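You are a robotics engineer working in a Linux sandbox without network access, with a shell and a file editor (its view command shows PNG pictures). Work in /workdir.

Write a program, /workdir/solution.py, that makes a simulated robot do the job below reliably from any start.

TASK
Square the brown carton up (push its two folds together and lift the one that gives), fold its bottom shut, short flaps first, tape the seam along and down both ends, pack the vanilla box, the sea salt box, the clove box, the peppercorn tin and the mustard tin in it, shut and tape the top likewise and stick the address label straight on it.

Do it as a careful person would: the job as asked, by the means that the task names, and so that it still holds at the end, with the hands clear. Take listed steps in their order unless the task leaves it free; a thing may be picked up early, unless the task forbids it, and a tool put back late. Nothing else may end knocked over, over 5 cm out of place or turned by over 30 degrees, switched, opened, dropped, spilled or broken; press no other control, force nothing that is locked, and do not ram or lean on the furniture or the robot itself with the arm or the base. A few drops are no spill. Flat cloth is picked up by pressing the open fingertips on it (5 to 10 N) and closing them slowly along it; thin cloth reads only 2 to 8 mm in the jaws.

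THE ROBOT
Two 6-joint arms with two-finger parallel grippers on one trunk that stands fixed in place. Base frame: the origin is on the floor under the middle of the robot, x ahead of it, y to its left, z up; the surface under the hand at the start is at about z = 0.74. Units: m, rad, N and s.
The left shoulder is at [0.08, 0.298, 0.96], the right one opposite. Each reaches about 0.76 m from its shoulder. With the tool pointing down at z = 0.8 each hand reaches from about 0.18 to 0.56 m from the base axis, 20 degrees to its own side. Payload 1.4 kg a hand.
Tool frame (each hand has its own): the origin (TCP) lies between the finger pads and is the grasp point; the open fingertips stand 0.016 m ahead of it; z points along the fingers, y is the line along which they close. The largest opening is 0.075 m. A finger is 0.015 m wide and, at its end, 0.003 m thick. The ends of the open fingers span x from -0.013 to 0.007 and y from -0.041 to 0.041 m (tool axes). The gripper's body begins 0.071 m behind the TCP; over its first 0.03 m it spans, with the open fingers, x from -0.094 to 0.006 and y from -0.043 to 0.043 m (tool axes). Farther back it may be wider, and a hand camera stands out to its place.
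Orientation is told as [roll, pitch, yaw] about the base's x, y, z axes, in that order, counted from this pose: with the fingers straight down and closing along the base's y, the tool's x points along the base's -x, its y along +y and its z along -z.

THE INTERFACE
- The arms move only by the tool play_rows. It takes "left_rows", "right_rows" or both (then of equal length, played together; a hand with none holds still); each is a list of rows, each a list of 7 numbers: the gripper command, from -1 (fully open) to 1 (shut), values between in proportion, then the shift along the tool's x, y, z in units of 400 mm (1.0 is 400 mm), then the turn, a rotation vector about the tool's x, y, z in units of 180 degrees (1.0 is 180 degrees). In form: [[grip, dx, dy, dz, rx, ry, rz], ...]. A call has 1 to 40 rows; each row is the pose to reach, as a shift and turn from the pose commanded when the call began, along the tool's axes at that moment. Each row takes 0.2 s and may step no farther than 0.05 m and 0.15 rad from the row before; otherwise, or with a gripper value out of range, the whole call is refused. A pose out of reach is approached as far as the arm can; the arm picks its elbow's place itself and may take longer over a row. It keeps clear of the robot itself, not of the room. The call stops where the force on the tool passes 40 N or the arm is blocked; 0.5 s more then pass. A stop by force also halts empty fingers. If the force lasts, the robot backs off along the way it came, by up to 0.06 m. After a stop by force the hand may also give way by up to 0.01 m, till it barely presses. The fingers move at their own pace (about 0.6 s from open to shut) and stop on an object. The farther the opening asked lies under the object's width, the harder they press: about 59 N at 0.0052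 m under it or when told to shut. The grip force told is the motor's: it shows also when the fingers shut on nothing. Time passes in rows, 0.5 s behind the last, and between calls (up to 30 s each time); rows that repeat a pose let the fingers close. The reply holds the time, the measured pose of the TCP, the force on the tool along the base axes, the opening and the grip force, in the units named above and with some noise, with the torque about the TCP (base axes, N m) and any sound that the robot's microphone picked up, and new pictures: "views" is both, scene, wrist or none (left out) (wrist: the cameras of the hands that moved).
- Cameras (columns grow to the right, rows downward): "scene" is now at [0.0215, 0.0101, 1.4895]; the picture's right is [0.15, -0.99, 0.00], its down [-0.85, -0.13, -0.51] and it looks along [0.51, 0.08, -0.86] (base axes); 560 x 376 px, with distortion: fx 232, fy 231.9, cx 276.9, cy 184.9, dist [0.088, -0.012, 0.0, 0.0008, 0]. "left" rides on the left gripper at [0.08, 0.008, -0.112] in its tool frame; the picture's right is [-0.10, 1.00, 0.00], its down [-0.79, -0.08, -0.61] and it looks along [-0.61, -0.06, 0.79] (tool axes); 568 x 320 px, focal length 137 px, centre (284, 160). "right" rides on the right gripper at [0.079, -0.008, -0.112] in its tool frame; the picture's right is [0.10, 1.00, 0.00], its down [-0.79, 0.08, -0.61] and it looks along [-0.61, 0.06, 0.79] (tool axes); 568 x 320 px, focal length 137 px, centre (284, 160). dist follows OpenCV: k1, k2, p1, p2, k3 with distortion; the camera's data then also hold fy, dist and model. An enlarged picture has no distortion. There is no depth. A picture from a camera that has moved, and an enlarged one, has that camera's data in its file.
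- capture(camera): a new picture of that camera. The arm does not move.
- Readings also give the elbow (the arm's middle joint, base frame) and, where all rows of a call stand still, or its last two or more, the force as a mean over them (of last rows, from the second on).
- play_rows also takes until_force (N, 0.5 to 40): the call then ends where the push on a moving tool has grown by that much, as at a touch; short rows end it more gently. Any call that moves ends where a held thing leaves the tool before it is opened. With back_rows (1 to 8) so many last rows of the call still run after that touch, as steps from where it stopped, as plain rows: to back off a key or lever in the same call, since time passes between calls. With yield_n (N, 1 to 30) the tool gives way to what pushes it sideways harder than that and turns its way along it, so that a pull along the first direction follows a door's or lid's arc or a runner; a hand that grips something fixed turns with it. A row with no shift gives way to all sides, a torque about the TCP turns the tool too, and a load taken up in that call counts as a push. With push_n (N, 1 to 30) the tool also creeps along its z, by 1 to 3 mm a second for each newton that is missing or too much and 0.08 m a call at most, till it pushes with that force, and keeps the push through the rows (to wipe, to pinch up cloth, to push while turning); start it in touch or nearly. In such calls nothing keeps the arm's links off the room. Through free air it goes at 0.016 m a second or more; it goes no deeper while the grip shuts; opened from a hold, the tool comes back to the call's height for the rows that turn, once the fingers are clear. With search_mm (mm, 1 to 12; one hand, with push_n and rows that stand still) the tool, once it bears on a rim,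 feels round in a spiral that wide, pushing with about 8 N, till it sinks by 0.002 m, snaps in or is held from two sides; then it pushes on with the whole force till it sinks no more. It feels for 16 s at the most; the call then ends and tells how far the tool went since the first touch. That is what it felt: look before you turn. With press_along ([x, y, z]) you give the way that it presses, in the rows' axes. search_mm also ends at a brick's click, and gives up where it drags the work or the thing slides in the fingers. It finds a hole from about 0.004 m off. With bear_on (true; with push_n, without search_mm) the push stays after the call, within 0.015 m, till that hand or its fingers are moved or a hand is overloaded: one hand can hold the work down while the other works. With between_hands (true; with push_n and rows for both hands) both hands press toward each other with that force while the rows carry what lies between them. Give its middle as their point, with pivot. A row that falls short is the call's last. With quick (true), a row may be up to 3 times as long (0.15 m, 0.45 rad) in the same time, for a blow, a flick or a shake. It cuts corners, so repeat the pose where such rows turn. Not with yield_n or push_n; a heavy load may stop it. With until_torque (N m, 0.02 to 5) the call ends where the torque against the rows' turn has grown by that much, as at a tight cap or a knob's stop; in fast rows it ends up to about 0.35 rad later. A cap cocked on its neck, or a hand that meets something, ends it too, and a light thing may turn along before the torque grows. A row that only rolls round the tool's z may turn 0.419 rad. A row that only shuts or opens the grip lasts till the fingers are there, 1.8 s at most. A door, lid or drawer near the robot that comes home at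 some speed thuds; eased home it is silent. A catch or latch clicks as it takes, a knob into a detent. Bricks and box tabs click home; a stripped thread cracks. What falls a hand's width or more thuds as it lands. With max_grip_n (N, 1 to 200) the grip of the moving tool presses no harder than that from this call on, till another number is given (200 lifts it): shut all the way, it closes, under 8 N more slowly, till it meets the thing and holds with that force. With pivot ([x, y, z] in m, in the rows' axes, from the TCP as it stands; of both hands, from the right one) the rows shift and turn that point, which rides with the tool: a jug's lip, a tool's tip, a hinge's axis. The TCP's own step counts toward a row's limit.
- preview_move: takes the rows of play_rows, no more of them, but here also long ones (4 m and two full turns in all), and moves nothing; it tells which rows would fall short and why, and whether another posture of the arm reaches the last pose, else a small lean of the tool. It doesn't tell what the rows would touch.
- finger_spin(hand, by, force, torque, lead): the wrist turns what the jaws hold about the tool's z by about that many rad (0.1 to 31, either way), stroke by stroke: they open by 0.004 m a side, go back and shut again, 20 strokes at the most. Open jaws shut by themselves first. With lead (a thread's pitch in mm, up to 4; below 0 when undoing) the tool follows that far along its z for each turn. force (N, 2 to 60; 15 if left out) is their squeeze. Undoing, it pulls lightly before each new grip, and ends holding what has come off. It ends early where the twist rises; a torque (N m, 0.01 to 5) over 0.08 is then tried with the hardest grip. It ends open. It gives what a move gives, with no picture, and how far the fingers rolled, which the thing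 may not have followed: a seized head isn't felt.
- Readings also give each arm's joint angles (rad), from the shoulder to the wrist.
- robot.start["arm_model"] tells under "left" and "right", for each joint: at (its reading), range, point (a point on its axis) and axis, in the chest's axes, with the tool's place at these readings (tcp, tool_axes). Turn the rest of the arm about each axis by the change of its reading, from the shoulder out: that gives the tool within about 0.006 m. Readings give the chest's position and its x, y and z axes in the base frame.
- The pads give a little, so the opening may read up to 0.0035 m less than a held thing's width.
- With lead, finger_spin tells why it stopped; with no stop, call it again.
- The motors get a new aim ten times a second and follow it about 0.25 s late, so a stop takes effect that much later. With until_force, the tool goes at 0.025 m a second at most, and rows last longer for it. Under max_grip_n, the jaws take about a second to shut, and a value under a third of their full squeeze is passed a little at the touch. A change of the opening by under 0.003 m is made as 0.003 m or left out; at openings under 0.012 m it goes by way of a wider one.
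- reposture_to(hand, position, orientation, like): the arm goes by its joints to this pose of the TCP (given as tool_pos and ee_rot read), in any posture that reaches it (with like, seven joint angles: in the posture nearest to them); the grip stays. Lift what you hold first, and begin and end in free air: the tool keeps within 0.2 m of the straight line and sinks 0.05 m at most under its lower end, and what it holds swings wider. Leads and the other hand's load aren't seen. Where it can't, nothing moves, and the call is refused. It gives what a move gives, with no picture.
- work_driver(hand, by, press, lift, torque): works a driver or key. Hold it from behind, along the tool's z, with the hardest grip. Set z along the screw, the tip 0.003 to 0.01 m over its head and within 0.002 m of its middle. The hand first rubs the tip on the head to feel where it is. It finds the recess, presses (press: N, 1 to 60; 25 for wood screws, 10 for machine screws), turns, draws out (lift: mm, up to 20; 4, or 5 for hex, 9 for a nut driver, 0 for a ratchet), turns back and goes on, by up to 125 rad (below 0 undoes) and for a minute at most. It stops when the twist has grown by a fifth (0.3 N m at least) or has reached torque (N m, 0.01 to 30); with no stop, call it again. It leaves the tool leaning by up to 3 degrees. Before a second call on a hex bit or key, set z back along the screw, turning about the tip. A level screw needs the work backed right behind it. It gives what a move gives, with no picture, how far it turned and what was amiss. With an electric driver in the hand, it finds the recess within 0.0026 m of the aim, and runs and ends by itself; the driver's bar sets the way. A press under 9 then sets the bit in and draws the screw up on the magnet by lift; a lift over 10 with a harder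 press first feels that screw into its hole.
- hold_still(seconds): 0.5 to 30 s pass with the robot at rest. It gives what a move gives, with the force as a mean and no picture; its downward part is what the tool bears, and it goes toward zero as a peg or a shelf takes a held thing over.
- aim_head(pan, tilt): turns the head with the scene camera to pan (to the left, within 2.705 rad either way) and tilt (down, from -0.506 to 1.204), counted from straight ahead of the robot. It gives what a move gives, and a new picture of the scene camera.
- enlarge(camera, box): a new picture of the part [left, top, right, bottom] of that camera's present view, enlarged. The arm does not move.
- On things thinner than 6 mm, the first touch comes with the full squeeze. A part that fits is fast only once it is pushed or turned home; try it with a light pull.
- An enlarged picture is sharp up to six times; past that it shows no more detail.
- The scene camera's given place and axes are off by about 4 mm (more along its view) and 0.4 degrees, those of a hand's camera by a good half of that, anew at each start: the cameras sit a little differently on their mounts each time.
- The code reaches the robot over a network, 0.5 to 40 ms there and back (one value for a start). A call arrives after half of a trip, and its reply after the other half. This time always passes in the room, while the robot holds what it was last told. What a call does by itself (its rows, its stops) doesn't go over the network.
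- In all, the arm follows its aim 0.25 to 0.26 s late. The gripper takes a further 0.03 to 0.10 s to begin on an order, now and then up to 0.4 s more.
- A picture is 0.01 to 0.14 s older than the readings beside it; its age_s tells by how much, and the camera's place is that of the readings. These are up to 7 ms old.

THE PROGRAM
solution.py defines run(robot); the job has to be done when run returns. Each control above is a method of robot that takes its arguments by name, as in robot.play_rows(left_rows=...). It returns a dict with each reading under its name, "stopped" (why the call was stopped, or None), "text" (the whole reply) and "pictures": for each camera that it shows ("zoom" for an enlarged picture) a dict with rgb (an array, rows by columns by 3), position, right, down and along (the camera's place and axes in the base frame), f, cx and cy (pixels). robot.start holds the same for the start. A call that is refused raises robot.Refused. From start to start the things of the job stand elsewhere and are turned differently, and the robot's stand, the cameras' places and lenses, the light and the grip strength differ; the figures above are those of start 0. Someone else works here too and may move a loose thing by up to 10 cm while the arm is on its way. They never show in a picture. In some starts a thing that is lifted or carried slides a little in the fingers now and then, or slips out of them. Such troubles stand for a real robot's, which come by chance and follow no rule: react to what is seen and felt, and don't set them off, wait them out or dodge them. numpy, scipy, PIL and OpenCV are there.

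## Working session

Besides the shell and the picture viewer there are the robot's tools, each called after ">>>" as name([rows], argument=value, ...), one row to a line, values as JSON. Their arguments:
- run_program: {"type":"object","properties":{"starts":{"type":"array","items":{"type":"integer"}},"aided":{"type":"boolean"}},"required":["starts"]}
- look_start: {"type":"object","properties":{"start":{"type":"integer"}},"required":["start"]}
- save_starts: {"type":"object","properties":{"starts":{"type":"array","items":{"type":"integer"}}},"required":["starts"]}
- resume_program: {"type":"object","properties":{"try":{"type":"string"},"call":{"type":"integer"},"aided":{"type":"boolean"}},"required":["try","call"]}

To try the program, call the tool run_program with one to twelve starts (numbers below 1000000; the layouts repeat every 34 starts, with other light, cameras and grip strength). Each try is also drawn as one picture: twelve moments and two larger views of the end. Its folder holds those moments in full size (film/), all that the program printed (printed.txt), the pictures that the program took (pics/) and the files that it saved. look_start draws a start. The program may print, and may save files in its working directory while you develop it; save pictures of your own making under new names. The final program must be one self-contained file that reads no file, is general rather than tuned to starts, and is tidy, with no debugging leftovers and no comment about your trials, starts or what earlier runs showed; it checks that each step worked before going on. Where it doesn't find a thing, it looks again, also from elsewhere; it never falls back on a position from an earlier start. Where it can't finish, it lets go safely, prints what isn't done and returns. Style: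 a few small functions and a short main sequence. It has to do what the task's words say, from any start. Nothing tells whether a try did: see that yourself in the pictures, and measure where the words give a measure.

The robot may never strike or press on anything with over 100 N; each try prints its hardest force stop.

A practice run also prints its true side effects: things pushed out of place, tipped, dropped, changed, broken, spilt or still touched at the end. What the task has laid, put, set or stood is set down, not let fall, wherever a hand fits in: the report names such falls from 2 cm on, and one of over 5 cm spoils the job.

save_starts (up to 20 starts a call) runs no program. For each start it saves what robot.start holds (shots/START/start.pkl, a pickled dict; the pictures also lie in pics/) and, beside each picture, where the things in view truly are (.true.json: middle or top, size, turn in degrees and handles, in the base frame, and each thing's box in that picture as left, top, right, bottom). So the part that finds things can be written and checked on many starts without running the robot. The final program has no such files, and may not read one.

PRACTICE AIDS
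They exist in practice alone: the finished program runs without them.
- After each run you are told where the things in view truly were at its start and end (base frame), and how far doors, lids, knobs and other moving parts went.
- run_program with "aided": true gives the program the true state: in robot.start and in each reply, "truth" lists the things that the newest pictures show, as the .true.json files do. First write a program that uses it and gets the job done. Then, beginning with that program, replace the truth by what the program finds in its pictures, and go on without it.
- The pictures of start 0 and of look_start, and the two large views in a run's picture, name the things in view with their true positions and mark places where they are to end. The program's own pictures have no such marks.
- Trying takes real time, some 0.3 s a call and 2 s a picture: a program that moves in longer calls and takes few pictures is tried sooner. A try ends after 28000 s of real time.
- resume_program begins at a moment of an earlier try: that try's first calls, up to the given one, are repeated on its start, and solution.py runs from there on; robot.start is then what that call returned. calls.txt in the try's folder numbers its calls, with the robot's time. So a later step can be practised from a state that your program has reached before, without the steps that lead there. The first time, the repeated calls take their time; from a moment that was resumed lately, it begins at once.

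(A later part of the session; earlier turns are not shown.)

```bash
cd /workdir && cat src/e_bench.py src/f_survey.py src/g_items.py
```

```text
# ---------------------------------------------------------------- the robot at its bench

DECK = [prism(block(vec(0, 0, 0.7), np.eye(3), (0.34, 0.9, 0.39)))]


class Bench(Body):
    """The robot with its cameras, and what it knows of the table."""

    def __init__(self, robot):
        super().__init__(robot)
        self.carton, self.items, self.gun, self.label, self.leaflet = Carton(), items(), tape_gun(), label_on_feeder(), leaflet()
        self.errors = {camera: np.zeros(6) for camera in ('scene', 'left', 'right')}
        self.eyes = {h.side: View(robot.start['pictures'][h.side]).carried(h.told(h.q), (np.zeros(3), np.eye(3))) for h in self.hands}
        self.scene, self.cast, self.packed, self.held = None, 1.0, [], {}
        self.low, self.high = vec(0.19, -0.8), vec(0.9, 0.8)
        self.site = self.slant = self.gun_home = self.gun_rest = None

    def things(self, *but):
        return [t for t in (self.leaflet, self.carton, self.gun, self.label, *self.items) if t.place is not None and t not in but]

    def boxes(self, *but):
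        """The table and what is on it, as obstacles."""
        return [upright(0.6, 0, (1.2, 2, 0.1), TABLE - 0.104)] + [box for thing in self.things(*but) for box in thing.boxes()]

    def inside(self, points):
        """How far points lie inside the edges of the table."""
        return np.minimum(points[..., :2] - self.low, self.high - points[..., :2]).min(-1)

    def travel(self, hand, point, boxes=None, speed=0.25):
        """Bring a hand through free air to a waypoint."""
        target, margin = (point['q'], 0) if 'q' in point else hand.solve(point['p'], point['R'])
        if margin < -0.01:
            raise Failed('the %s hand cannot reach %s' % (hand.side, point['p'].round(3)))
        opening = point.get('opening', hand.opening)
        boxes = (self.boxes() if boxes is None else boxes) + arm_boxes(self.hands[hand is self.left]) + TRUNK
        for last in (False, True):
            path = route(hand, target, boxes, max(opening, hand.opening))
            try:
                return self.move({hand: [way(q=q, opening=opening, push=np.zeros(3)) for q in path]}, speed)
            except Stopped:
                if last or len(hand.load):
                    raise

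    def approach(self, points, boxes=None):
        """Bring hands to waypoints, one after the other, and exactly there."""
        for hand, point in points.items():
            self.travel(hand, point, boxes)
        self.settle(*points)

    def park(self, *hands, wide=False):
        """Take hands to their own sides, out of the view of the carton or, if wide, of the whole table."""
        for hand in hands or self.hands:
            hand.tip = np.zeros(3)
            place = vec(0.25, 0.45 * hand.sign, 1.1) if wide else vec(0.32, 0.31 * hand.sign, 1.04)
            if np.linalg.norm(hand.pose(hand.goal)[0] - place) > 0.02:
                self.travel(hand, way(place, attitude(hand.sign * (30 if wide else -15), 45)))

    def unhidden(self, view):
        """A view without what the robot itself hides."""
        for hand in self.hands:
            centres, radii = arm_spheres(hand, hand.q, hand.width)
            apart = np.linalg.norm(centres - view.place, axis=1) > radii + 0.06
            apart[len(radii) - 8 - len(hand.load):-8] = False
            view = view.behind(centres[apart], radii[apart] + 0.006)
        return view.without(DECK)

    def zoom(self, points):
        """An enlarged scene picture that holds these points."""
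        pixels, size = self.scene.moved(self.errors['scene']).project(points.reshape(-1, 3)), vec(*self.scene.free.shape[::-1])
        low, high = np.nanmin(pixels, 0), np.nanmax(pixels, 0)
        half = size * np.clip(((high - low) / size).max(), 1 / 6, 1) / 2
        middle = np.clip((low + high) / 2, half, size - half)
        reply = self.robot.enlarge(camera='scene', box=np.concatenate([middle - half, middle + half]).round().astype(int).tolist())
        return self.unhidden(View(reply['pictures']['zoom'], self.cast).moved(self.errors['scene']))

    def close_up(self, thing, margin=0.04):
        """An enlarged scene picture of a thing alone."""
        corners = np.vstack([solid.reshape(-1, 3) for solid in thing.outline()])
        return self.alone(self.zoom(corners[:, None] + margin * grid((-1, 1), (-1, 1), [0])), thing)

    def glance(self, hand):
        """A picture from a hand's camera."""
        view = View(self.robot.capture(camera=hand.side)['pictures'][hand.side], self.cast)
        return self.unhidden(view.carried(hand.told(hand.q), forward(hand.base, hand.q)[:2]).moved(self.errors[hand.side]))

    def alone(self, view, thing):
        """A view without the other things."""
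        return view.without([solid for other in self.things(thing, *self.packed) for solid in other.outline()], 1)

    def views(self, side):
        """Views of the table: its half on one side, the other half, all of it, and what the hands see."""
        self.park(*[hand for hand in self.hands if not hand.push.any() and not len(hand.load)], wide=True)
        for xs, ys in [((0.2, 0.78), (-0.17, 0.62)), ((0.22, 0.85), (-0.68, -0.02))][::side] + [((0.18, 0.95), (-0.7, 0.7))]:
            yield self.zoom(grid(xs, ys, [0.76]))
        for hand in self.hands[::side]:
            if not hand.push.any() and not len(hand.load):
                self.travel(hand, way(vec(0.42, 0.28 * hand.sign, 1.04), attitude(0, 50)))
                view = self.glance(hand)
                self.park(hand, wide=True)
                yield view

    def seek(self, things, side):
        """Look over the table for some things, beginning on one side (1 is left), till each is found."""
        sure = {thing: 0.0 for thing in things}
        for count, view in enumerate(self.views(side)):
            for thing in things:
                place, quality = thing.find(self.alone(view, thing), self.low, self.high) if sure[thing] < 0.55 else (None, 0)
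                if quality > max(sure[thing], thing.least):
                    thing.place, sure[thing] = place, quality
            if min(sure.values()) > (0 if count else 0.55):
                return
        raise Lost('cannot find the ' + ' and the '.join(thing.name for thing in things if not sure[thing]))

    def sight(self, hand, thing):
        """Place a thing exactly with a hand's camera, and tell whether it is where it was thought to be."""
        view = self.alone(self.glance(hand), thing)
        place, met = thing.fit(view, thing.image(view, thing.place), thing.place)
        there = met > 0.4 and np.linalg.norm(place[:2] - thing.place[:2]) < 0.02
        if there:
            thing.place = place
        return there

    def measure_carton(self, view, shear, flaps):
        """Fit the carton to a view, with its shear and high flaps free by so many degrees; gives it and how well it fits."""
        carton, stiff = self.carton, 0.01 if self.carton.shear > 170 else 2.5
        shaped = lambda n: carton.but(place=n[:3], shear=n[3], low=n[4:8], high=n[8:])
        model = lambda n: [(view, shaped(n).solids())]
        guess = np.concatenate([carton.place, [carton.shear], carton.low, carton.high])
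        spread = np.concatenate([(0.02, 0.02, 10, shear), np.where(carton.low > 60, 0.01, stiff), np.full(4, flaps)])
        rough, _ = match(model, [carton.image(view, carton.place)], guess, spread, (0.03, 0.025, 0.02, 0.012, 0.008))
        numbers, met = match(model, [np.sqrt(np.maximum(warmth(view), 0.01))], guess, spread, (0.005, 0.004, 0.004), rough)
        return shaped(numbers), met[0]

    def see_carton(self, shear=1.5, flaps=4.0):
        """Look where the carton is and how it is bent."""
        carton = self.carton
        measured, met = self.measure_carton(self.close_up(carton), shear, flaps)
        if met < 0.45:
            carton.yaws = carton.place[2] + np.arange(-48, 49, 6)
            self.seek([carton], 1)
            measured, met = self.measure_carton(self.close_up(carton), shear, flaps)
        if met < 0.3:
            raise Failed('the carton does not look as it should')
        carton.place, carton.shear, carton.high = measured.place, measured.shear, measured.high
        return carton


# ---------------------------------------------------------------- getting to know the table and the arms

ARM_ERRORS = np.concatenate([np.full(3, 0.006), np.full(3, 0.4 * DEG), np.full(3, 1.9 * DEG), np.full(3, 0.0023), np.full(3, 0.23 * DEG)])
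SCENE_ERRORS = vec(0.003, 0.003, 0.006, 0.4 * DEG, 0.4 * DEG, 0.4 * DEG)


def survey(bench):
    """Find the table and all that is on it."""
    bench.park(bench.right, bench.left, wide=True)
    picture = bench.robot.aim_head(pan=0.0, tilt=1.0)['pictures']['scene']
    bench.cast = colour_cast(View(picture))
    bench.scene = bench.unhidden(View(picture, bench.cast))
    bench.low, bench.high = table_corners(bench.scene)
    place, quality = bench.leaflet.find(bench.scene, vec(0.5, -0.5), vec(0.95, 0.5))
    bench.leaflet.place = place if quality > bench.leaflet.least else None
    bench.carton.place, quality = bench.carton.find(bench.alone(bench.scene, bench.carton), bench.low, bench.high)
    if quality < 0.5:
        bench.seek([bench.carton], 1)
    face_slots(bench.carton, bench.close_up(bench.carton))
    bench.seek([bench.gun, bench.label], -1)
    bench.seek(bench.items[::-1], 1)


def face_slots(carton, view):
    """Turn the model of the flat carton round if the slots of its upper layer show at the other end."""
    def darkness(y):
        points = np.array([[carton.at(x, y + dy, -0.068) for dy in np.linspace(-0.014, 0.014, 15)] for x in (-0.11, -0.09, -0.07, 0.07, 0.09, 0.11)])
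        across = view.sample(view.rgb[..., 0], view.project(points)) + 0.02
        return np.median(1 - across.min(1) / np.minimum(across[:, 0], across[:, -1]))

    if darkness(-0.105) > darkness(-0.045) + 0.1:
        carton.place = vec(*carton.at(0, -WIDTH, 0)[:2], wrap(carton.place[2] + 180))


def viewpoints(bench, hand, chance):
    """Six very different postures in which a hand's camera sees the whole flat carton from near by."""
    corners = np.array([bench.carton.at(x, y, -0.072) for x, y in grid((-0.126, 0.126), (-0.255, 0.105))])
    q = chance.uniform(vec(-0.4, -0.6, *LOW[2:] + 0.1), vec(1.1, 1.2, *HIGH[2:] - 0.1), (40000, 6)) * vec(-hand.sign, 1, 1, 1, 1, 1)
    p, R = forward(hand.base, q)[:2]
    eye = bench.eyes[hand.side]
    pixels, away = eye.project((corners - p[:, None]) @ R) - eye.middle, p + R @ eye.place - corners.mean(0)
    good = (np.abs(pixels - vec(0, -52)) < vec(260, 93)).all((1, 2)) & (away[:, 2] > 0.17) & (R[:, 2, 2] < -0.4)
    q = q[good][np.argsort(np.linalg.norm(away[good] * vec(1, 1, 0.5), axis=1))[:200]]
    q = q[clearance(hand, q, OPEN, bench.boxes() + [upright(0.6, 0, (1, 2, 0.08), TABLE)]) > 0.045]
    if len(q) < 6:
        raise Failed('the %s hand cannot get a view of the carton' % hand.side)
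    chosen = q[:1]
    for _ in range(5):
        chosen = np.vstack([chosen, q[np.linalg.norm(q[:, None] - chosen, axis=-1).min(1).argmax()]])
    return chosen[np.argsort(chosen[:, 5])]


def calibrate(bench, chance):
    """Find how far joints and cameras are off their readings, by making many views of the table agree."""
    halves = bench.views(1)
    shots = [(None, None, view) for view in (next(halves), next(halves), bench.close_up(bench.carton))]
    for hand in bench.hands:
        for q in viewpoints(bench, hand, chance):
            bench.travel(hand, way(q=q), speed=0.3)
            shots.append((hand, hand.q, bench.glance(hand)))
        bench.park(hand, wide=True)

    def views(numbers):
        for hand, q, view in shots:
            errors = numbers[6:21] if hand is bench.left else numbers[21:36]
            yield view.moved(numbers[:6]) if hand is None else view.carried(hand.told(q), forward(hand.seat + errors[:3], q + errors[3:9])[:2]).moved(errors[9:])

    def model(numbers):
        solids = [thing.solids(place) for thing, place in zip(used, numbers[36:].reshape(-1, 3))]
        return [(view, parts) for view in views(numbers) for parts in solids]

    things = bench.things(bench.leaflet)
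    numbers = guess = np.concatenate([np.zeros(36)] + [thing.place for thing in things])
    spread = np.concatenate([SCENE_ERRORS, ARM_ERRORS, ARM_ERRORS] + [(0.02, 0.02, 5)] * len(things))
    for used, reaches in ((things[:1], (0.04, 0.025, 0.016, 0.01)), (things, (0.012, 0.008, 0.006, 0.004, 0.004))):
        images = [warmth(view) if thing is bench.carton else thing.image(view, thing.place) for _, _, view in shots for thing in used]
        numbers, met = match(model, images, guess, spread, reaches, numbers)
        numbers[39:].reshape(-1, 3)[:, :2] += (numbers - guess)[36:38] * (len(used) == 1)
    if np.median(met[3 * len(things)::len(things)].reshape(2, -1), 1).min() < 0.5:
        raise Failed('the views of the carton do not agree')
    bench.errors['scene'] = numbers[:6]
    for hand, errors in zip(bench.hands, numbers[6:36].reshape(2, -1)):
        hand.correct(errors[:3], errors[3:9])
        bench.errors[hand.side] = errors[9:]
    for thing, place in zip(things, numbers[36:].reshape(-1, 3)):
        thing.place = place
    bench.gun_home = bench.gun.place


# ---------------------------------------------------------------- the goods

class Grip:
    """How a hand holds one of the goods: the tool's axes and place in the frame of that thing."""

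    def __init__(self, hand, thing, side, lean):
        self.hand, self.thing, self.side, self.width = hand, thing, side, thing.size[1 - side // 90]
        self.axes, self.place = attitude(side, lean), max(thing.size[2] - 0.008, 0.023) * Z
        self.opening = min(OPEN, self.width + 0.03)

    def best(self, places, axes, opening, boxes, cost):
        """Of some paths of the tool, the best one: its score and its waypoints."""
        self.hand.tip = np.zeros(3)
        axes = np.broadcast_to(axes, places.shape + (3,))
        score = rate(self.hand, places, axes, opening, boxes) - cost
        return score.max(), [way(p, R) for p, R in zip(places[score.argmax()], axes[score.argmax()])]

    def taking(self, boxes, slack=(0,)):
        """The way down to the thing; the jaws may meet it askew by the angles in slack."""
        thing = self.thing
        g = grid(range(0, 360, 15) if thing.round else (0, 180), [0] if thing.round else slack, slack)
        axes = rz(thing.place[2] + g[:, 0] + g[:, 1]) @ turn(rz(self.side) @ X, g[:, 2] * DEG) @ self.axes
        down = thing.at(*self.place) + 0.01 * np.abs(np.sin(g[:, 2:] * DEG)) * Z
        cost = ((g[:, 1:] / 16) ** 2).sum(1) + 50 * max(0, self.width - 0.054)
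        return self.best(np.stack([down + 0.03 * Z - 0.04 * axes[..., 2], down], 1), axes[:, None], self.opening, boxes, cost)

    def setting(self, spots, worth, boxes, toward):
        """The way down to one of some spots on the table, if possible with the thing's length toward a point."""
        g = grid(range(len(spots)), range(0, 360, 20))
        spots, worth, frames = spots[g[:, 0].astype(int)], worth[g[:, 0].astype(int)], rz(g[:, 1])
        askew = wrap(g[:, 1] - np.arctan2(*(spots - toward).T[1::-1]) / DEG, 180) * (not self.thing.round)
        down = spots + frames @ self.place
        return self.best(np.stack([down + 0.05 * Z, down], 1), (frames @ self.axes)[:, None], self.width + 0.02, boxes, (askew / 50) ** 2 - worth)

    def stowing(self, carton, boxes):
        """The way down into the carton and along its floor to the thing's slot, and a first step back."""
        thing, height = self.thing, vec(1, 0.7, 0.4, 0.15, 0.02, 0, 0.15)
        g = grid((-100, -90, -80, 80, 90, 100) if thing.round else (-90, 90), (-12, -6, 0, 6, 12), range(-18, 19, 6), (0, 15, 30))
        frames = carton.frame()[1] @ rx(g[:, 1]) @ ry(g[:, 2]) @ rz(g[:, 0])
        floor = np.array([carton.at(*xy, 0.006 - HEIGHT / 2) for xy in [thing.entry] * 5 + [thing.slot] * 2])
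        middles = floor + ((np.abs(frames[:, 2]) @ thing.size / 2)[:, None] + 0.19 * height)[..., None] * Z
        frames = turn(unit(np.cross(floor[0] - self.hand.base, Z)), g[:, 3:] * height ** 2 * DEG) @ frames[:, None]
        places = middles + frames @ (self.place - thing.size[2] / 2 * Z)
        boxes = [box for box in boxes if box[2] > TABLE + 0.012]
        return self.best(places, frames @ self.axes, self.width + 0.008, boxes, ((g[:, 1:3] / 25) ** 2).sum(1) + g[:, 3] / 200)

    def frame(self, p, R):
        """Where the thing is when the tool is at a pose."""
        return p - R @ self.axes.T @ self.place, R @ self.axes.T

    def holds(self):
        return abs(self.hand.width - self.width) < 0.007


def pick(bench, grip, points):
    """Take one of the goods, after a last look at where it stands."""
    hand, thing, before = grip.hand, grip.thing, grip.thing.place
    bench.approach({hand: dict(points[0], opening=grip.opening)})
    if not bench.sight(hand, thing):
        raise Failed('the %s is not where it was' % thing.name)
    shift, twist = vec(*(thing.place - before)[:2], 0), rz((thing.place - before)[2] * (not thing.round))
    above, down = (way(point['p'] + shift, twist @ point['R']) for point in points)
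    bench.move({hand: [above, down]}, 0.08)
    if hand.lag() < 0.014:
        bench.move({hand: way(opening=SHUT, rows=5)})
    if not grip.holds() or hand.opening:
        bench.move({hand: [way(opening=grip.opening, rows=3), above]}, 0.1)
        raise Failed('the hand did not get the %s' % thing.name)
    corners = grid(*[(-0.5, 0, 0.5)] * 3) * thing.size + thing.size[2] / 2 * Z
    hand.load = np.column_stack([(corners - grip.place) @ grip.axes, np.full(27, 0.002)])
    bench.held[hand] = grip
    bench.move({hand: way(down['p'] + 0.05 * Z)}, 0.1)


def lay(bench, grip, points, opening, back):
    """Set what a hand holds down along some waypoints, let go and draw back."""
    hand = grip.hand
    bench.move({hand: points[:-1] + [dict(points[-1], push=-1.5 * Z)]}, 0.07)
    if not grip.holds():
        raise Failed('the %s slipped from the hand' % grip.thing.name)
    origin, R = grip.frame(*hand.pose())
    grip.thing.place = vec(*origin[:2], np.arctan2(R[1, 0], R[0, 0]) / DEG)
    hand.load = np.zeros((0, 4))
    del bench.held[hand]
    bench.move({hand: [way(opening=opening, push=np.zeros(3), rows=4)] + back}, 0.12)


def free_spots(bench, hand, thing, zone):
    """Places on the table for a thing, clear of the others and handy for packing, and what each is worth."""
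    spots = grid(np.arange(0.22, 0.7, 0.02), np.arange(-0.2, 0.7, 0.02), [TABLE])
    radius = 0.006 + 0.42 * np.linalg.norm(thing.size[:2])
    apart = lambda boxes: np.min([distance(spots + 0.005 * Z, box) for box in boxes], 0) - radius
    room, reach = apart(bench.boxes(thing)[1:]), np.linalg.norm((spots - bench.left.base)[:, :2], axis=1)
    worth = 30 * np.minimum(room, 0.045) - 60 * np.clip(0.02 - apart(zone), 0, 0.1) - 15 * np.maximum(np.abs(reach - 0.34) - 0.08, 0) - 1.35
    good = (room > 0.012) & (bench.inside(spots) > radius + 0.01) & (np.linalg.norm((spots - hand.base)[:, :2], axis=1) < 0.68)
    best = np.flatnonzero(good)[np.argsort(-worth[good])[:60:3]]
    return spots[best], worth[best]


def shift(bench, thing, zone):
    """Move one of the goods to a better place on the table, out of a zone."""
    boxes, plans = bench.boxes(thing), []
    for hand in bench.hands:
        spots, worth = free_spots(bench, hand, thing, zone)
        for side, lean in grid((0, 90) if 0.055 < thing.size[0] < 0.07 else [0], range(0, 71, 10)).astype(int):
            grip = Grip(hand, thing, side, lean)
            score, taking = grip.taking(boxes, range(-30, 31, 10))
            if score > -9 and len(spots):
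                more, setting = grip.setting(spots, worth, boxes, bench.left.base)
                plans.append((score + more - lean / 100, grip, taking, setting))
    score, grip, taking, setting = max(plans, key=lambda plan: plan[0], default=(-99,) * 4)
    if score < -20:
        raise Failed('no hand can move the ' + thing.name)
    bench.park(bench.hands[grip.hand is bench.left], wide=True)
    pick(bench, grip, taking)
    bench.approach({grip.hand: setting[0]}, boxes)
    lay(bench, grip, setting, grip.width + 0.02, setting[:1])


def plan_packing(bench, thing, carton):
    """The best grip that takes a thing from the table into a carton: how far it falls short of the ideal, the grip and the way to the thing."""
    boxes, plans = bench.boxes(thing, bench.carton) + carton.boxes(), []
    for lean in range(-20, 51, 10):
        grip = Grip(bench.left, thing, 0, lean)
        plans.append((grip.stowing(carton, carton.boxes())[0], grip, *grip.taking(boxes)))
    ideal = max(plan[0] for plan in plans) + 1.5
    return min(((ideal - stowing - min(score, 1.5), grip, taking) for stowing, grip, score, taking in plans), key=lambda plan: plan[0])


def make_room(bench, zone):
    """Move the goods that stand in a zone, or where they could not be packed from."""
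    ready = bench.carton.but(place=bench.site, shear=90.0, standing=True, low=np.full(4, 90.0), high=vec(0, -30, 0, -30))
    for thing in sorted(bench.items, key=lambda thing: -thing.place[1]):
        for _ in range(2):
            near = min(distance(thing.solids()[0], box).min() for box in zone) < 0.005
            if not near and plan_packing(bench, thing, ready)[0] < 1.0:
                break
            insist(bench, shift, thing, zone)


def in_fingers(bench, grip):
    """Correct a grip by how the thing shows between the fingers."""
    def slid(numbers):
        other = copy.copy(grip)
        other.axes, other.place = grip.axes @ ry(numbers[2]), grip.place + grip.axes @ vec(numbers[0], 0, numbers[1])
        return other

    def model(numbers):
        origin, R = slid(numbers).frame(*grip.hand.pose())
        return [(view, [origin + form(box) @ R.T for form, box in grip.thing.parts])]

    view = bench.glance(grip.hand)
    image = view.closed(grip.thing.colour(view).astype(np.float32), grip.hand.pose()[0], 0.008)
    numbers, met = match(model, [image], np.zeros(3), vec(0.006, 0.004, 6), (0.014, 0.01, 0.006, 0.004, 0.004))
    return slid(numbers) if met[0] > 0.5 else grip


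def pack(bench, thing):
    """Put one of the goods into the open carton."""
    if thing in bench.packed:
        return
    bench.park()
    carton = bench.see_carton()
    if plan_packing(bench, thing, carton)[0] > 1.6:
        shift(bench, thing, [site_zone(bench)])
    shortfall, grip, taking = plan_packing(bench, thing, carton)
    if shortfall > 10:
        raise Failed('no grip takes the %s into the carton' % thing.name)
    boxes = bench.boxes(thing)
    pick(bench, grip, taking)
    bench.approach({grip.hand: grip.stowing(carton, boxes)[1][0]}, boxes)
    grip = in_fingers(bench, grip)
    points = grip.stowing(carton, boxes)[1]
    lay(bench, grip, points[:-1], grip.width + 0.008, [points[-1]] + points[2::-1])
    bench.packed.append(thing)
```

```bash
cd /workdir && cat src/h_carton.py src/i_flaps.py
```

```text
# ---------------------------------------------------------------- moving and squaring the carton

FINGERTIP = vec(0.004, 0, 0.016)
AT_FOLD = {'left': (vec(0.004, -0.003, 0.016), rx(-33) @ attitude(0, 15), SHUT), 'right': (vec(0.004, 0.0075, 0.016), rx(38) @ attitude(0, 15), 0.009)}
FLAT_RIM = np.vstack([grid(np.linspace(-0.126, 0.126, 13), (-0.255, 0.105), [0]), grid((-0.126, 0.126), np.linspace(-0.255, 0.105, 19), [0])])


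def fixtures(bench):
    """What has to stay where it is, as obstacles."""
    return bench.boxes(bench.carton, *bench.items)


def choose_site(bench):
    """Choose where the carton is worked on, in easy reach and clear of the feeder, the leaflet and the table's edge."""
    spots = grid(np.arange(0.39, 0.47, 0.005), np.arange(-0.02, 0.13, 0.005), [0.8])
    room = np.min([distance(spots, box) for box in fixtures(bench)[1:]], 0)
    score = np.minimum(room - 0.24, 0) + np.minimum(bench.inside(spots) - 0.11, 0) - 0.3 * np.linalg.norm(spots[:, :2] - (0.425, 0), axis=1)
    bench.site = vec(*spots[score.argmax(), :2], 0)


def site_zone(bench):
    return upright(bench.site[0] + 0.015, bench.site[1], (0.36, 0.4, 0.1), TABLE)


def fold(angle):
    """Where the right fold is when the carton has opened by an angle, from the middle of the wall that it lies on."""
    return vec(0, -LENGTH / 2 - WIDTH * np.cos(angle * DEG), 0.002 + WIDTH * np.sin(angle * DEG))


def flat_room(bench, places):
    """The gap that the flat carton leaves to the fixtures at some places."""
    rims = (places * vec(1, 1, 0) + (TABLE + 0.005) * Z)[..., None, :] + FLAT_RIM @ np.swapaxes(rz(places[..., 2]), -1, -2)
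    return np.min([distance(rims, box).min(-1) for box in fixtures(bench)[1:]], 0)


def rate_squaring(bench, places):
    """How good some places of the flat carton are for squaring it; under zero they will not do."""
    origins, frames = places * vec(1, 1, 0) + TABLE * Z, rz(places[:, 2])
    scores = [100 * flat_room(bench, places), 100 * bench.inside(origins + frames @ fold(0)) - 3, 100 * bench.inside(origins) - 7]
    for hand, path in zip(bench.hands, ([vec(0, 0.117, 0.002)], [fold(2) - 0.012 * Y, fold(45), fold(90), fold(135)])):
        hand.tip, axes, opening = AT_FOLD[hand.side]
        tips = origins[:, None] + np.array(path) @ np.swapaxes(frames, 1, 2)
        scores.append(rate(hand, tips, (frames @ axes)[:, None], opening, fixtures(bench)[1:]) - 2.0)
    lifting = bench.right.solve(origins + frames @ vec(-0.018, -0.12, 0.096), frames @ ry(-68) @ attitude(90, 50, 180))[1]
    return np.min(scores + [10 * lifting], 0)


def slide_path(start, via, goal):
    """Places of the flat carton on the way from start by via to goal; its middle moves in straight lines."""
    middle = lambda place, sign: place + sign * apply(rz(place[..., 2]), WIDTH / 2 * Y)
    t = np.linspace(0, 1, 7)[:, None]
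    a, b, c = (middle(place, -1)[..., None, :] for place in np.broadcast_arrays(start, via, goal))
    return middle(np.concatenate([a + t * (b - a), b + t[1:] * (c - b)], -2), 1)


def plan_slide(bench):
    """The way of the flat carton to a place where it can be squared, as a list of places."""
    start = bench.carton.place
    places = np.vstack([start, grid(np.arange(0.36, 0.51, 0.02), np.arange(-0.04, 0.25, 0.02), range(-30, 31, 10))])
    effort = np.linalg.norm((places - start) * vec(1, 1, 0.002), axis=1) + np.linalg.norm((places - bench.site) * vec(1, 1, 0.003), axis=1)
    goal = places[(np.minimum(rate_squaring(bench, places), 1.2) - 3 * effort + 0.3 * (places == start).all(1)).argmax()]
    detours = grid(np.arange(-0.09, 0.1, 0.03), np.arange(-0.09, 0.1, 0.03), vec(-0.4, 0, 0.4) * (goal - start)[2])
    paths = slide_path(start, slide_path(start, start, goal)[9] + detours, goal)
    room = np.minimum(flat_room(bench, paths), np.minimum(0.012, flat_room(bench, start) + np.linspace(0, 0.04, 13)))
    support = bench.inside(paths - apply(rz(paths[..., 2]), WIDTH / 2 * Y)).min(1)
    return paths[(room.sum(1) + np.minimum(support - 0.07, 0) - 0.05 * np.linalg.norm(detours * vec(1, 1, 0.001), axis=1)).argmax()]


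def squaring_zone(bench):
    """Where the flat carton and the hands will pass, as boxes."""
    path = plan_slide(bench)
    flat = lambda place, y, size: block(vec(*place[:2], TABLE) + rz(place[2]) @ (y * Y), rz(place[2]), size)
    return [flat(place, -0.075, (0.27, 0.38, 0.1)) for place in path[1:]] + [flat(path[-1], 0.06, (0.28, 0.24, 0.1)), site_zone(bench)]


def slide(bench, path):
    """Slide the flat carton along some places with a fingertip of each hand."""
    middles = path * vec(1, 1, 0) - apply(rz(path[:, 2]), WIDTH / 2 * Y) + (TABLE + 0.008) * Z
    turns, back = rz(path[:, 2] - path[:, 2].mean()), np.clip(0.43 - middles[:, 0].mean(), -0.03, 0.03)
    routes = {}
    for hand in bench.hands:
        hand.tip = FINGERTIP
        points = [way(p, attitude(-45 * hand.sign, 30), push=-6 * Z) for p in middles + turns @ vec(back, 0.095 * hand.sign, 0)]
        beside = upright(0.45, middles[:, 1].mean() - 0.15 * hand.sign, (1, 0.33, 0.6), TABLE)
        routes[hand] = suited(hand, points, SHUT, bench.boxes(bench.carton)[1:] + [beside], range(-45, 46, 15), range(-20, 31, 10))
    bench.approach({hand: way(route[0]['p'] + 0.04 * Z, route[0]['R'], opening=SHUT) for hand, route in routes.items()})
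    bench.move({hand: [way(route[0]['p']), dict(route[0], rows=3)] for hand, route in routes.items()}, 0.06)
    bench.track({hand: route[1:] + route[-1:] for hand, route in routes.items()}, 6.0, np.diag([1.0, 1, 0]))
    bench.move({hand: [way(hand.pose()[0], push=np.zeros(3)), way(hand.pose()[0] + 0.06 * Z)] for hand in routes}, 0.08)


def lay_out(bench):
    """Bring the flat carton to where both hands get at its folds."""
    for _ in range(8):
        bench.park()
        carton = bench.see_carton(0.5, 0.01)
        path = plan_slide(bench)
        if np.linalg.norm((path[-1] - carton.place) * vec(1, 1, 0.002)) < 0.03 and rate_squaring(bench, carton.place[None])[0] > 0:
            return
        within = (np.abs(path - carton.place) < vec(0.15, 0.15, 36)).all(1)
        path = path[:max(2, within.cumprod().sum())]
        slide(bench, path[np.unique(np.linspace(0, len(path) - 1, 5).round().astype(int))])
        carton.place = path[-1]
    raise Failed('the flat carton does not slide into place')


def square_up(bench, forces):
    """Push the folds together and lift the right one, then bend the carton well past square, so that it springs back to it."""
    left, right = bench.hands
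    bench.park()
    if bench.see_carton(25, 0.01 if bench.carton.shear > 170 else 3).shear > 170:
        bench.carton.shear = 178.0
        lay_out(bench)
    carton, start, force = bench.carton, 180 - bench.carton.shear, next(forces)
    F, on = carton.frame()[1], lambda point: carton.at(*point - (BOARD + WIDTH / 2) * Z)
    ends = {left: on(vec(0, LENGTH / 2, 0.002)), right: on(fold(start))}
    outside = {hand: ends[hand] + F @ vec(0.004, 0.013 * hand.sign, 0) for hand in ends}
    for hand in ends:
        hand.tip = AT_FOLD[hand.side][0]
    bench.approach({hand: way(outside[hand] + 0.025 * Z, F @ AT_FOLD[hand.side][1], opening=AT_FOLD[hand.side][2]) for hand in ends})
    bench.move({hand: way(outside[hand], push=-1.5 * Z * (hand is left or start < 8)) for hand in ends}, 0.05)
    sunk = {hand: (hand.pose()[0] - outside[hand])[2] * Z for hand in ends}
    bench.move({hand: way(ends[hand] + sunk[hand], push=F @ vec(0, -3 * hand.sign, -1.5)) for hand in ends}, 0.03)

    def bend(angles, forces):
        chords = [unit(ends[left] - on(fold(angle))) * force for angle, force in zip(angles, forces)]
        bench.move({right: [way(on(fold(angle)) + sunk[right], push=chord + 0.5 * Z) for angle, chord in zip(angles, chords)],
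                    left: [way(push=-chord * vec(1, 1, 0) - 2 * Z) for chord in chords]}, 0.05)
        return np.linalg.norm(left.pose()[0] - right.pose()[0]) - np.linalg.norm(ends[left] - on(fold(angles[-1])))

    if start < 12:
        slack = bend([2], [8])
        bend([8, 8, 11, 13, 15, 17, 20, 24], [8, force, force, force, force, force - 3, 7, 5])
        if abs(bend(range(28, 45, 4), [4] * 5) - slack) > 0.013:
            bend([30, 20, 10, 3], [3] * 4)
            raise Failed('the folds did not give')
    angles = np.arange(np.clip(start, 44, 86) + 4, 93, 4)
    bend(angles, np.full(len(angles), 3.5))
    bench.move({left: [way(push=np.zeros(3)), way(ends[left] + F @ vec(-0.01, 0.03, 0.03))]})
    carton.shear = 88.0
    bench.park(left)
    press = lambda angle, force: way(on(fold(angle)), push=force * F @ vec(0, 0.2 - np.cos(angle * DEG), -np.sin(angle * DEG)))
    bench.move({right: [press(angle, 4) for angle in range(96, 137, 4)]})
    bench.wait(30)
    bench.move({right: [press(angle, 1) for angle in range(130, 105, -4)]})
    bench.move({right: [way(on(fold(100) + 0.012 * Z), push=np.zeros(3)), way(on(fold(90) + vec(0, -0.07, 0.04)))]}, 0.05)
    bench.park()
    if abs(bench.see_carton(25).shear - 90) > 8:
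        raise Failed('the carton does not stay square')


def lifting_route(bench, hand, middles, frames):
    """Waypoints on which two fingertips go to an end wall, go along with the carton and leave it."""
    hand.tip, t = vec(0.005, 0, 0.016), np.clip(np.linspace(-1 / 3, 4 / 3, 11), 0, 1)
    places = middles + apply(frames, [vec(-0.018, hand.sign * (0.1085 + gap), 0.018) for gap in [0.025] + [0] * 9 + [0.025]])
    g = grid((30, *range(45, 81, 5)), range(30, 61, 10), range(30, 61, 10), (0, 8))
    axes = frames @ ry(-g[:, :1] - g[:, 3:] * (t - 0.5)) @ attitude(-90 * hand.sign, 90 - g[:, 1:2] - t * (g[:, 2:3] - g[:, 1:2]), 180)
    score = rate(hand, np.broadcast_to(places, axes.shape[:-1]), axes, 0.04, bench.boxes(bench.carton)) - (((g - (55, 45, 45, 0)) / (50, 40, 40, 10)) ** 2).sum(1)
    return [way(p, R, push=-7 * hand.sign * frame @ Y) for p, R, frame in zip(places, axes[score.argmax()], frames)]


def lift_to_site(bench, after, angle):
    """Take the carton between both hands by its ends, turn its near side up by an angle and set it down as it is to be after."""
    carton, t = bench.carton, np.linspace(0, 1, 7)
    (start, F), end = carton.frame(), after.frame()[0]
    frames = np.array([F] * 2 + list(rz((1 - t) * carton.place[2]) @ ry(angle * t)) + [ry(angle)] * 2)
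    lowest = ((np.vstack(carton.solids()).reshape(-1, 3) - start) @ F @ frames[2:-2, 2].T).min(0)
    middles = np.array([start] * 2 + [vec(*(start + k * (end - start))[:2], TABLE + 0.02 - z) for k, z in zip(t, lowest)] + [end] * 2)
    routes = {hand: lifting_route(bench, hand, middles, frames) for hand in bench.hands}
    bench.approach({hand: dict(route[0], opening=0.04) for hand, route in routes.items()})
    bench.move({hand: [way(route[1]['p']), dict(route[1], rows=3)] for hand, route in routes.items()}, 0.05)
    if abs(np.linalg.norm(bench.left.pose()[0] - bench.right.pose()[0]) - 0.217) > 0.018:
        raise Failed('the hands did not get the carton between them')
    bench.move({hand: route[2:-2] for hand, route in routes.items()}, 0.1)
    vars(carton).update(vars(after))
    bench.move({hand: [route[-2], way(push=route[-2]['push'] - Z, rows=2), way(push=np.zeros(3)), way(route[-1]['p'])] for hand, route in routes.items()}, 0.05)
    bench.park()
    bench.see_carton(3)


def roll_over(bench, standing):
    """Turn the carton's near side up, so that it stands if it lay and lies if it stood."""
    bench.park()
    carton = bench.see_carton()
    if (np.abs(carton.place - bench.site) > vec(0.025, 0.035, 10)).any():
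        lift_to_site(bench, carton.but(place=bench.site), 0)
    if carton.standing != standing:
        low, high = (carton.low, carton.high) if carton.standing else (np.where(carton.high > 60, 90.0, 0.0), np.zeros(4))
        lift_to_site(bench, carton.but(place=bench.site, standing=standing, low=low, high=high, shear=90.0), 90)


def spin(bench, goal, sides):
    """Turn the standing carton on the table between two fingertips, at its long sides or at its ends."""
    carton, routes = bench.carton, {}
    start, above = carton.place, 0.02 if carton.low.min() < 60 else 0.03
    for hand in bench.hands:
        hand.tip, points = FINGERTIP, []
        for t, gap in [(0, 0.025), *[(t, 0) for t in np.linspace(0, 1, 7)], (1, 0.025)]:
            place = start + t * (goal - start)
            (middle, F), yaw = carton.frame(place), place[2]
            out = hand.sign * F @ (X if sides else Y)
            if hand is bench.left:
                axes = attitude(-92 if sides else 0.9 * yaw - 90, 58)
            else:
                axes = attitude(yaw + 5, 58) if sides else attitude(80 + 0.14 * yaw, 62, 0.35 * yaw)
            points.append(way(middle + out * ((WIDTH if sides else LENGTH) / 2 + BOARD + gap) + above * Z, axes, push=-5 * out))
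        routes[hand] = suited(hand, points, SHUT, bench.boxes(carton), range(-20, 21, 10), range(-18, 13, 6))
    bench.approach({hand: dict(route[0], opening=SHUT) for hand, route in routes.items()})
    bench.move({hand: [way(route[1]['p']), dict(route[1], rows=3)] for hand, route in routes.items()}, 0.05)
    bench.move({hand: route[2:-1] for hand, route in routes.items()}, 0.08)
    carton.place = goal + vec(0, 0, (start - goal)[2] * (0 if sides else 0.2))
    bench.move({hand: [way(push=np.zeros(3)), way(route[-1]['p'])] for hand, route in routes.items()}, 0.05)


def steer(bench, goal):
    """Bring the standing carton to a place, and see it there."""
    for _ in range(6):
        bench.park()
        now = bench.see_carton().place
        if (np.abs(now - goal) < vec(0.018, 0.018, 6)).all():
            return bench.carton
        sides = now[2] > (33 if goal[2] > 45 else 50)
        yaw = max(goal[2], 38) if sides else min(1.15 * goal[2] - 0.15 * now[2], 52)
        part = np.clip((yaw - now[2]) / (goal[2] - now[2]), 0, 1) if abs(goal[2] - now[2]) > 15 else 1
        spin(bench, vec(*(now + part * (goal - now))[:2], yaw), sides)
    raise Failed('the carton does not turn into place')


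# ---------------------------------------------------------------- the flaps

FAR, LEFT, NEAR, RIGHT = range(4)


def short_wall(hand):
    return LEFT if hand.sign > 0 else RIGHT


def flap_angle(carton, wall, point):
    """How far a high flap is bent in if a point lies on its outer face."""
    hinge, inward = carton.flap(wall, 0, 0.003, 0)
    return wrap(np.arctan2((point - hinge) @ inward, (point - hinge)[2]) / DEG - 60) + 60


def fold_short_flaps(bench, depth, seconds):
    """Bend both short flaps well past level and hold them there, so that they spring back to about level."""
    carton, routes = steer(bench, bench.site), {}
    F = carton.frame()[1]
    for hand in bench.hands:
        hand.tip, wall, points = vec(0, 0, 0.016), short_wall(hand), []
        first = min(carton.high[wall], 70)
        for angle, off in [(first, 0.025), *[(angle, 0.004) for angle in np.linspace(first, depth, 20)]]:
            place, inward = carton.flap(wall, angle, off, 0.058)
            lean = np.interp(angle, [-30, 10, 90, 130, 150], [58, 45, 40, 32, 27])
            points.append(way(place, F @ attitude(-90 * hand.sign, lean), push=inward * np.clip(angle / 35, 0, 3.5)))
        routes[hand] = suited(hand, points, 0.03, fixtures(bench), (-10, 0, 10), (0, 5))
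    bench.approach({hand: dict(route[0], opening=0.03) for hand, route in routes.items()})
    bench.move({hand: route[1:-2] for hand, route in routes.items()}, 0.08)
    bench.track({hand: route[-2:] + route[-1:] for hand, route in routes.items()}, 3.0)
    bent = min(flap_angle(carton, short_wall(hand), hand.pose()[0]) for hand in routes)
    bench.wait(seconds)
    bench.move({hand: [way(point['p'], point['R'], push=np.zeros(3)) for point in route[:8:-2]] + [way(carton.at(0, 0.07 * hand.sign, 0.15))]
                for hand, route in routes.items()}, 0.1)
    carton.high[[LEFT, RIGHT]] = 0.63 * bent - 4
    if bent < depth - 20:
        raise Failed('the short flaps did not go in')


def spread_short_flaps(bench):
    """Bend the short flaps outward, to let the hand in."""
    carton, routes = steer(bench, bench.site), {}
    for hand in bench.hands:
        hand.tip, wall = vec(0, 0, 0.016), short_wall(hand)
        inside, axes = carton.flap(wall, carton.high[wall], -0.028)[0], carton.frame()[1] @ attitude(0, 25)
        points = [way(inside + 0.035 * Z, axes), way(inside, axes)]
        for angle in np.linspace(carton.high[wall], -62, 9):
            place, inward = carton.flap(wall, angle, -0.006)
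            points.append(way(place, axes, push=inward * np.clip(angle / 15, -3, 0)))
        routes[hand] = suited(hand, points, SHUT, fixtures(bench), range(-30, 31, 15), (-10, 0, 10))
    bench.approach({hand: dict(route[0], opening=SHUT) for hand, route in routes.items()})
    bench.move({hand: route[1:] for hand, route in routes.items()}, 0.06)
    bench.wait(10)
    bench.move({hand: [way(point['p'], push=np.zeros(3)) for point in route[:2:-1] + route[:1]] for hand, route in routes.items()}, 0.1)
    carton.high[[LEFT, RIGHT]] = -32
    bench.park()
    if bench.see_carton(flaps=12).high[[LEFT, RIGHT]].max() > -15:
        raise Failed('the short flaps did not stay spread')


def long_flap_route(bench, hand, along):
    """Waypoints on which a hand folds its long flap: one in front of it, then one every 8.5 degrees from 5 to 90."""
    carton, points = bench.carton, []
    hand.tip, wall = FINGERTIP, FAR if hand is bench.left else NEAR
    for i, angle in enumerate([min(carton.high[wall], 0), *np.linspace(5, 90, 11)]):
        off = 0.03 if i == 0 else np.interp(angle, [0, 45, 90], [0.008, 0.004, 0.002]) if wall == FAR else 0.003
        place, inward = carton.flap(wall, angle, off, np.interp(angle, [0, 30, 90], [0.062, 0.064, 0.056]), along)
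        axes = attitude(-87, 59) if wall == FAR else carton.frame()[1] @ attitude(0, np.interp(angle, [10, 55], [48, 60]))
        points.append(way(place, axes, push=np.clip(angle / 4, 0, 5) * inward * vec(1, 1, min(1, angle / 60))))
    opening = SHUT if wall == FAR else OPEN
    points = suited(hand, points, opening, fixtures(bench), range(-12, 13, 6) if wall == FAR else [0], range(-10, 11, 5))
    return [dict(point, opening=opening) for point in points]


def fold_together(bench, routes):
    """Fold both long flaps at once, which does not push the carton sideways."""
    bench.approach({hand: route[0] for hand, route in routes.items()})
    bench.track({hand: route[1:] for hand, route in routes.items()}, give_up=0.03)


def fold_in_turn(bench, routes):
    """Fold the long flaps while the right hand keeps the short ones down till the far flap covers them."""
    (left, right), carton = bench.hands, bench.carton
    over = lambda x, z, **more: way(carton.at(x, 0, 0.05 + z), carton.frame()[1] @ attitude(0, 25), **more)
    plug = suited(right, [over(-0.02, 0.06), over(-0.02, 0.022), over(-0.04, 0.018), over(-0.04, -0.012, push=-4 * Z),
                          over(-0.04, 0.012, push=np.zeros(3)), over(-0.035, 0.04), over(-0.035, 0.1)], OPEN, fixtures(bench), leans=(0, 5, 10, 15))
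    bench.approach({right: dict(plug[0], opening=OPEN), left: routes[left][0]})
    bench.move({right: plug[1:4]}, 0.05)
    bench.track({left: routes[left][1:7]}, give_up=0.03)
    bench.move({right: plug[4:]}, 0.08)
    bench.move({right: [way(carton.at(-0.11, 0, 0.16), routes[right][0]['R']), routes[right][0]]}, 0.12)
    bench.settle(right)
    bench.move({right: routes[right][1:4]}, 0.08)
    bench.track({left: routes[left][7:]}, give_up=0.03)
    bench.track({right: routes[right][4:]}, give_up=0.03)


def fold_long_flaps(bench, ways):
    """Fold both long flaps over the short ones, and hold them till their creases have set."""
    carton, fold_them = steer(bench, bench.slant), next(ways)
    routes = {hand: long_flap_route(bench, hand, 0.088 * (fold_them is fold_in_turn and hand is bench.left)) for hand in bench.hands[::-1]}
    try:
        fold_them(bench, routes)
        bench.move({hand: way(push=-6.5 * Z) for hand in routes})
        if max(hand.pose()[0][2] for hand in routes) > carton.at(0, 0, HEIGHT / 2 + 0.016)[2]:
            raise Failed('the long flaps did not close')
        bench.wait(30)
        carton.high[[FAR, NEAR]] = 54
    finally:
        bench.move({hand: [way(hand.pose()[0], push=np.zeros(3))] + [way(point['p']) for point in route[-2:5:-2] if point['p'][2] > hand.pose()[0][2]]
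                    + [way(carton.at(0.07 * hand.sign, 0, 0.15))] for hand, route in routes.items()}, 0.1)
```

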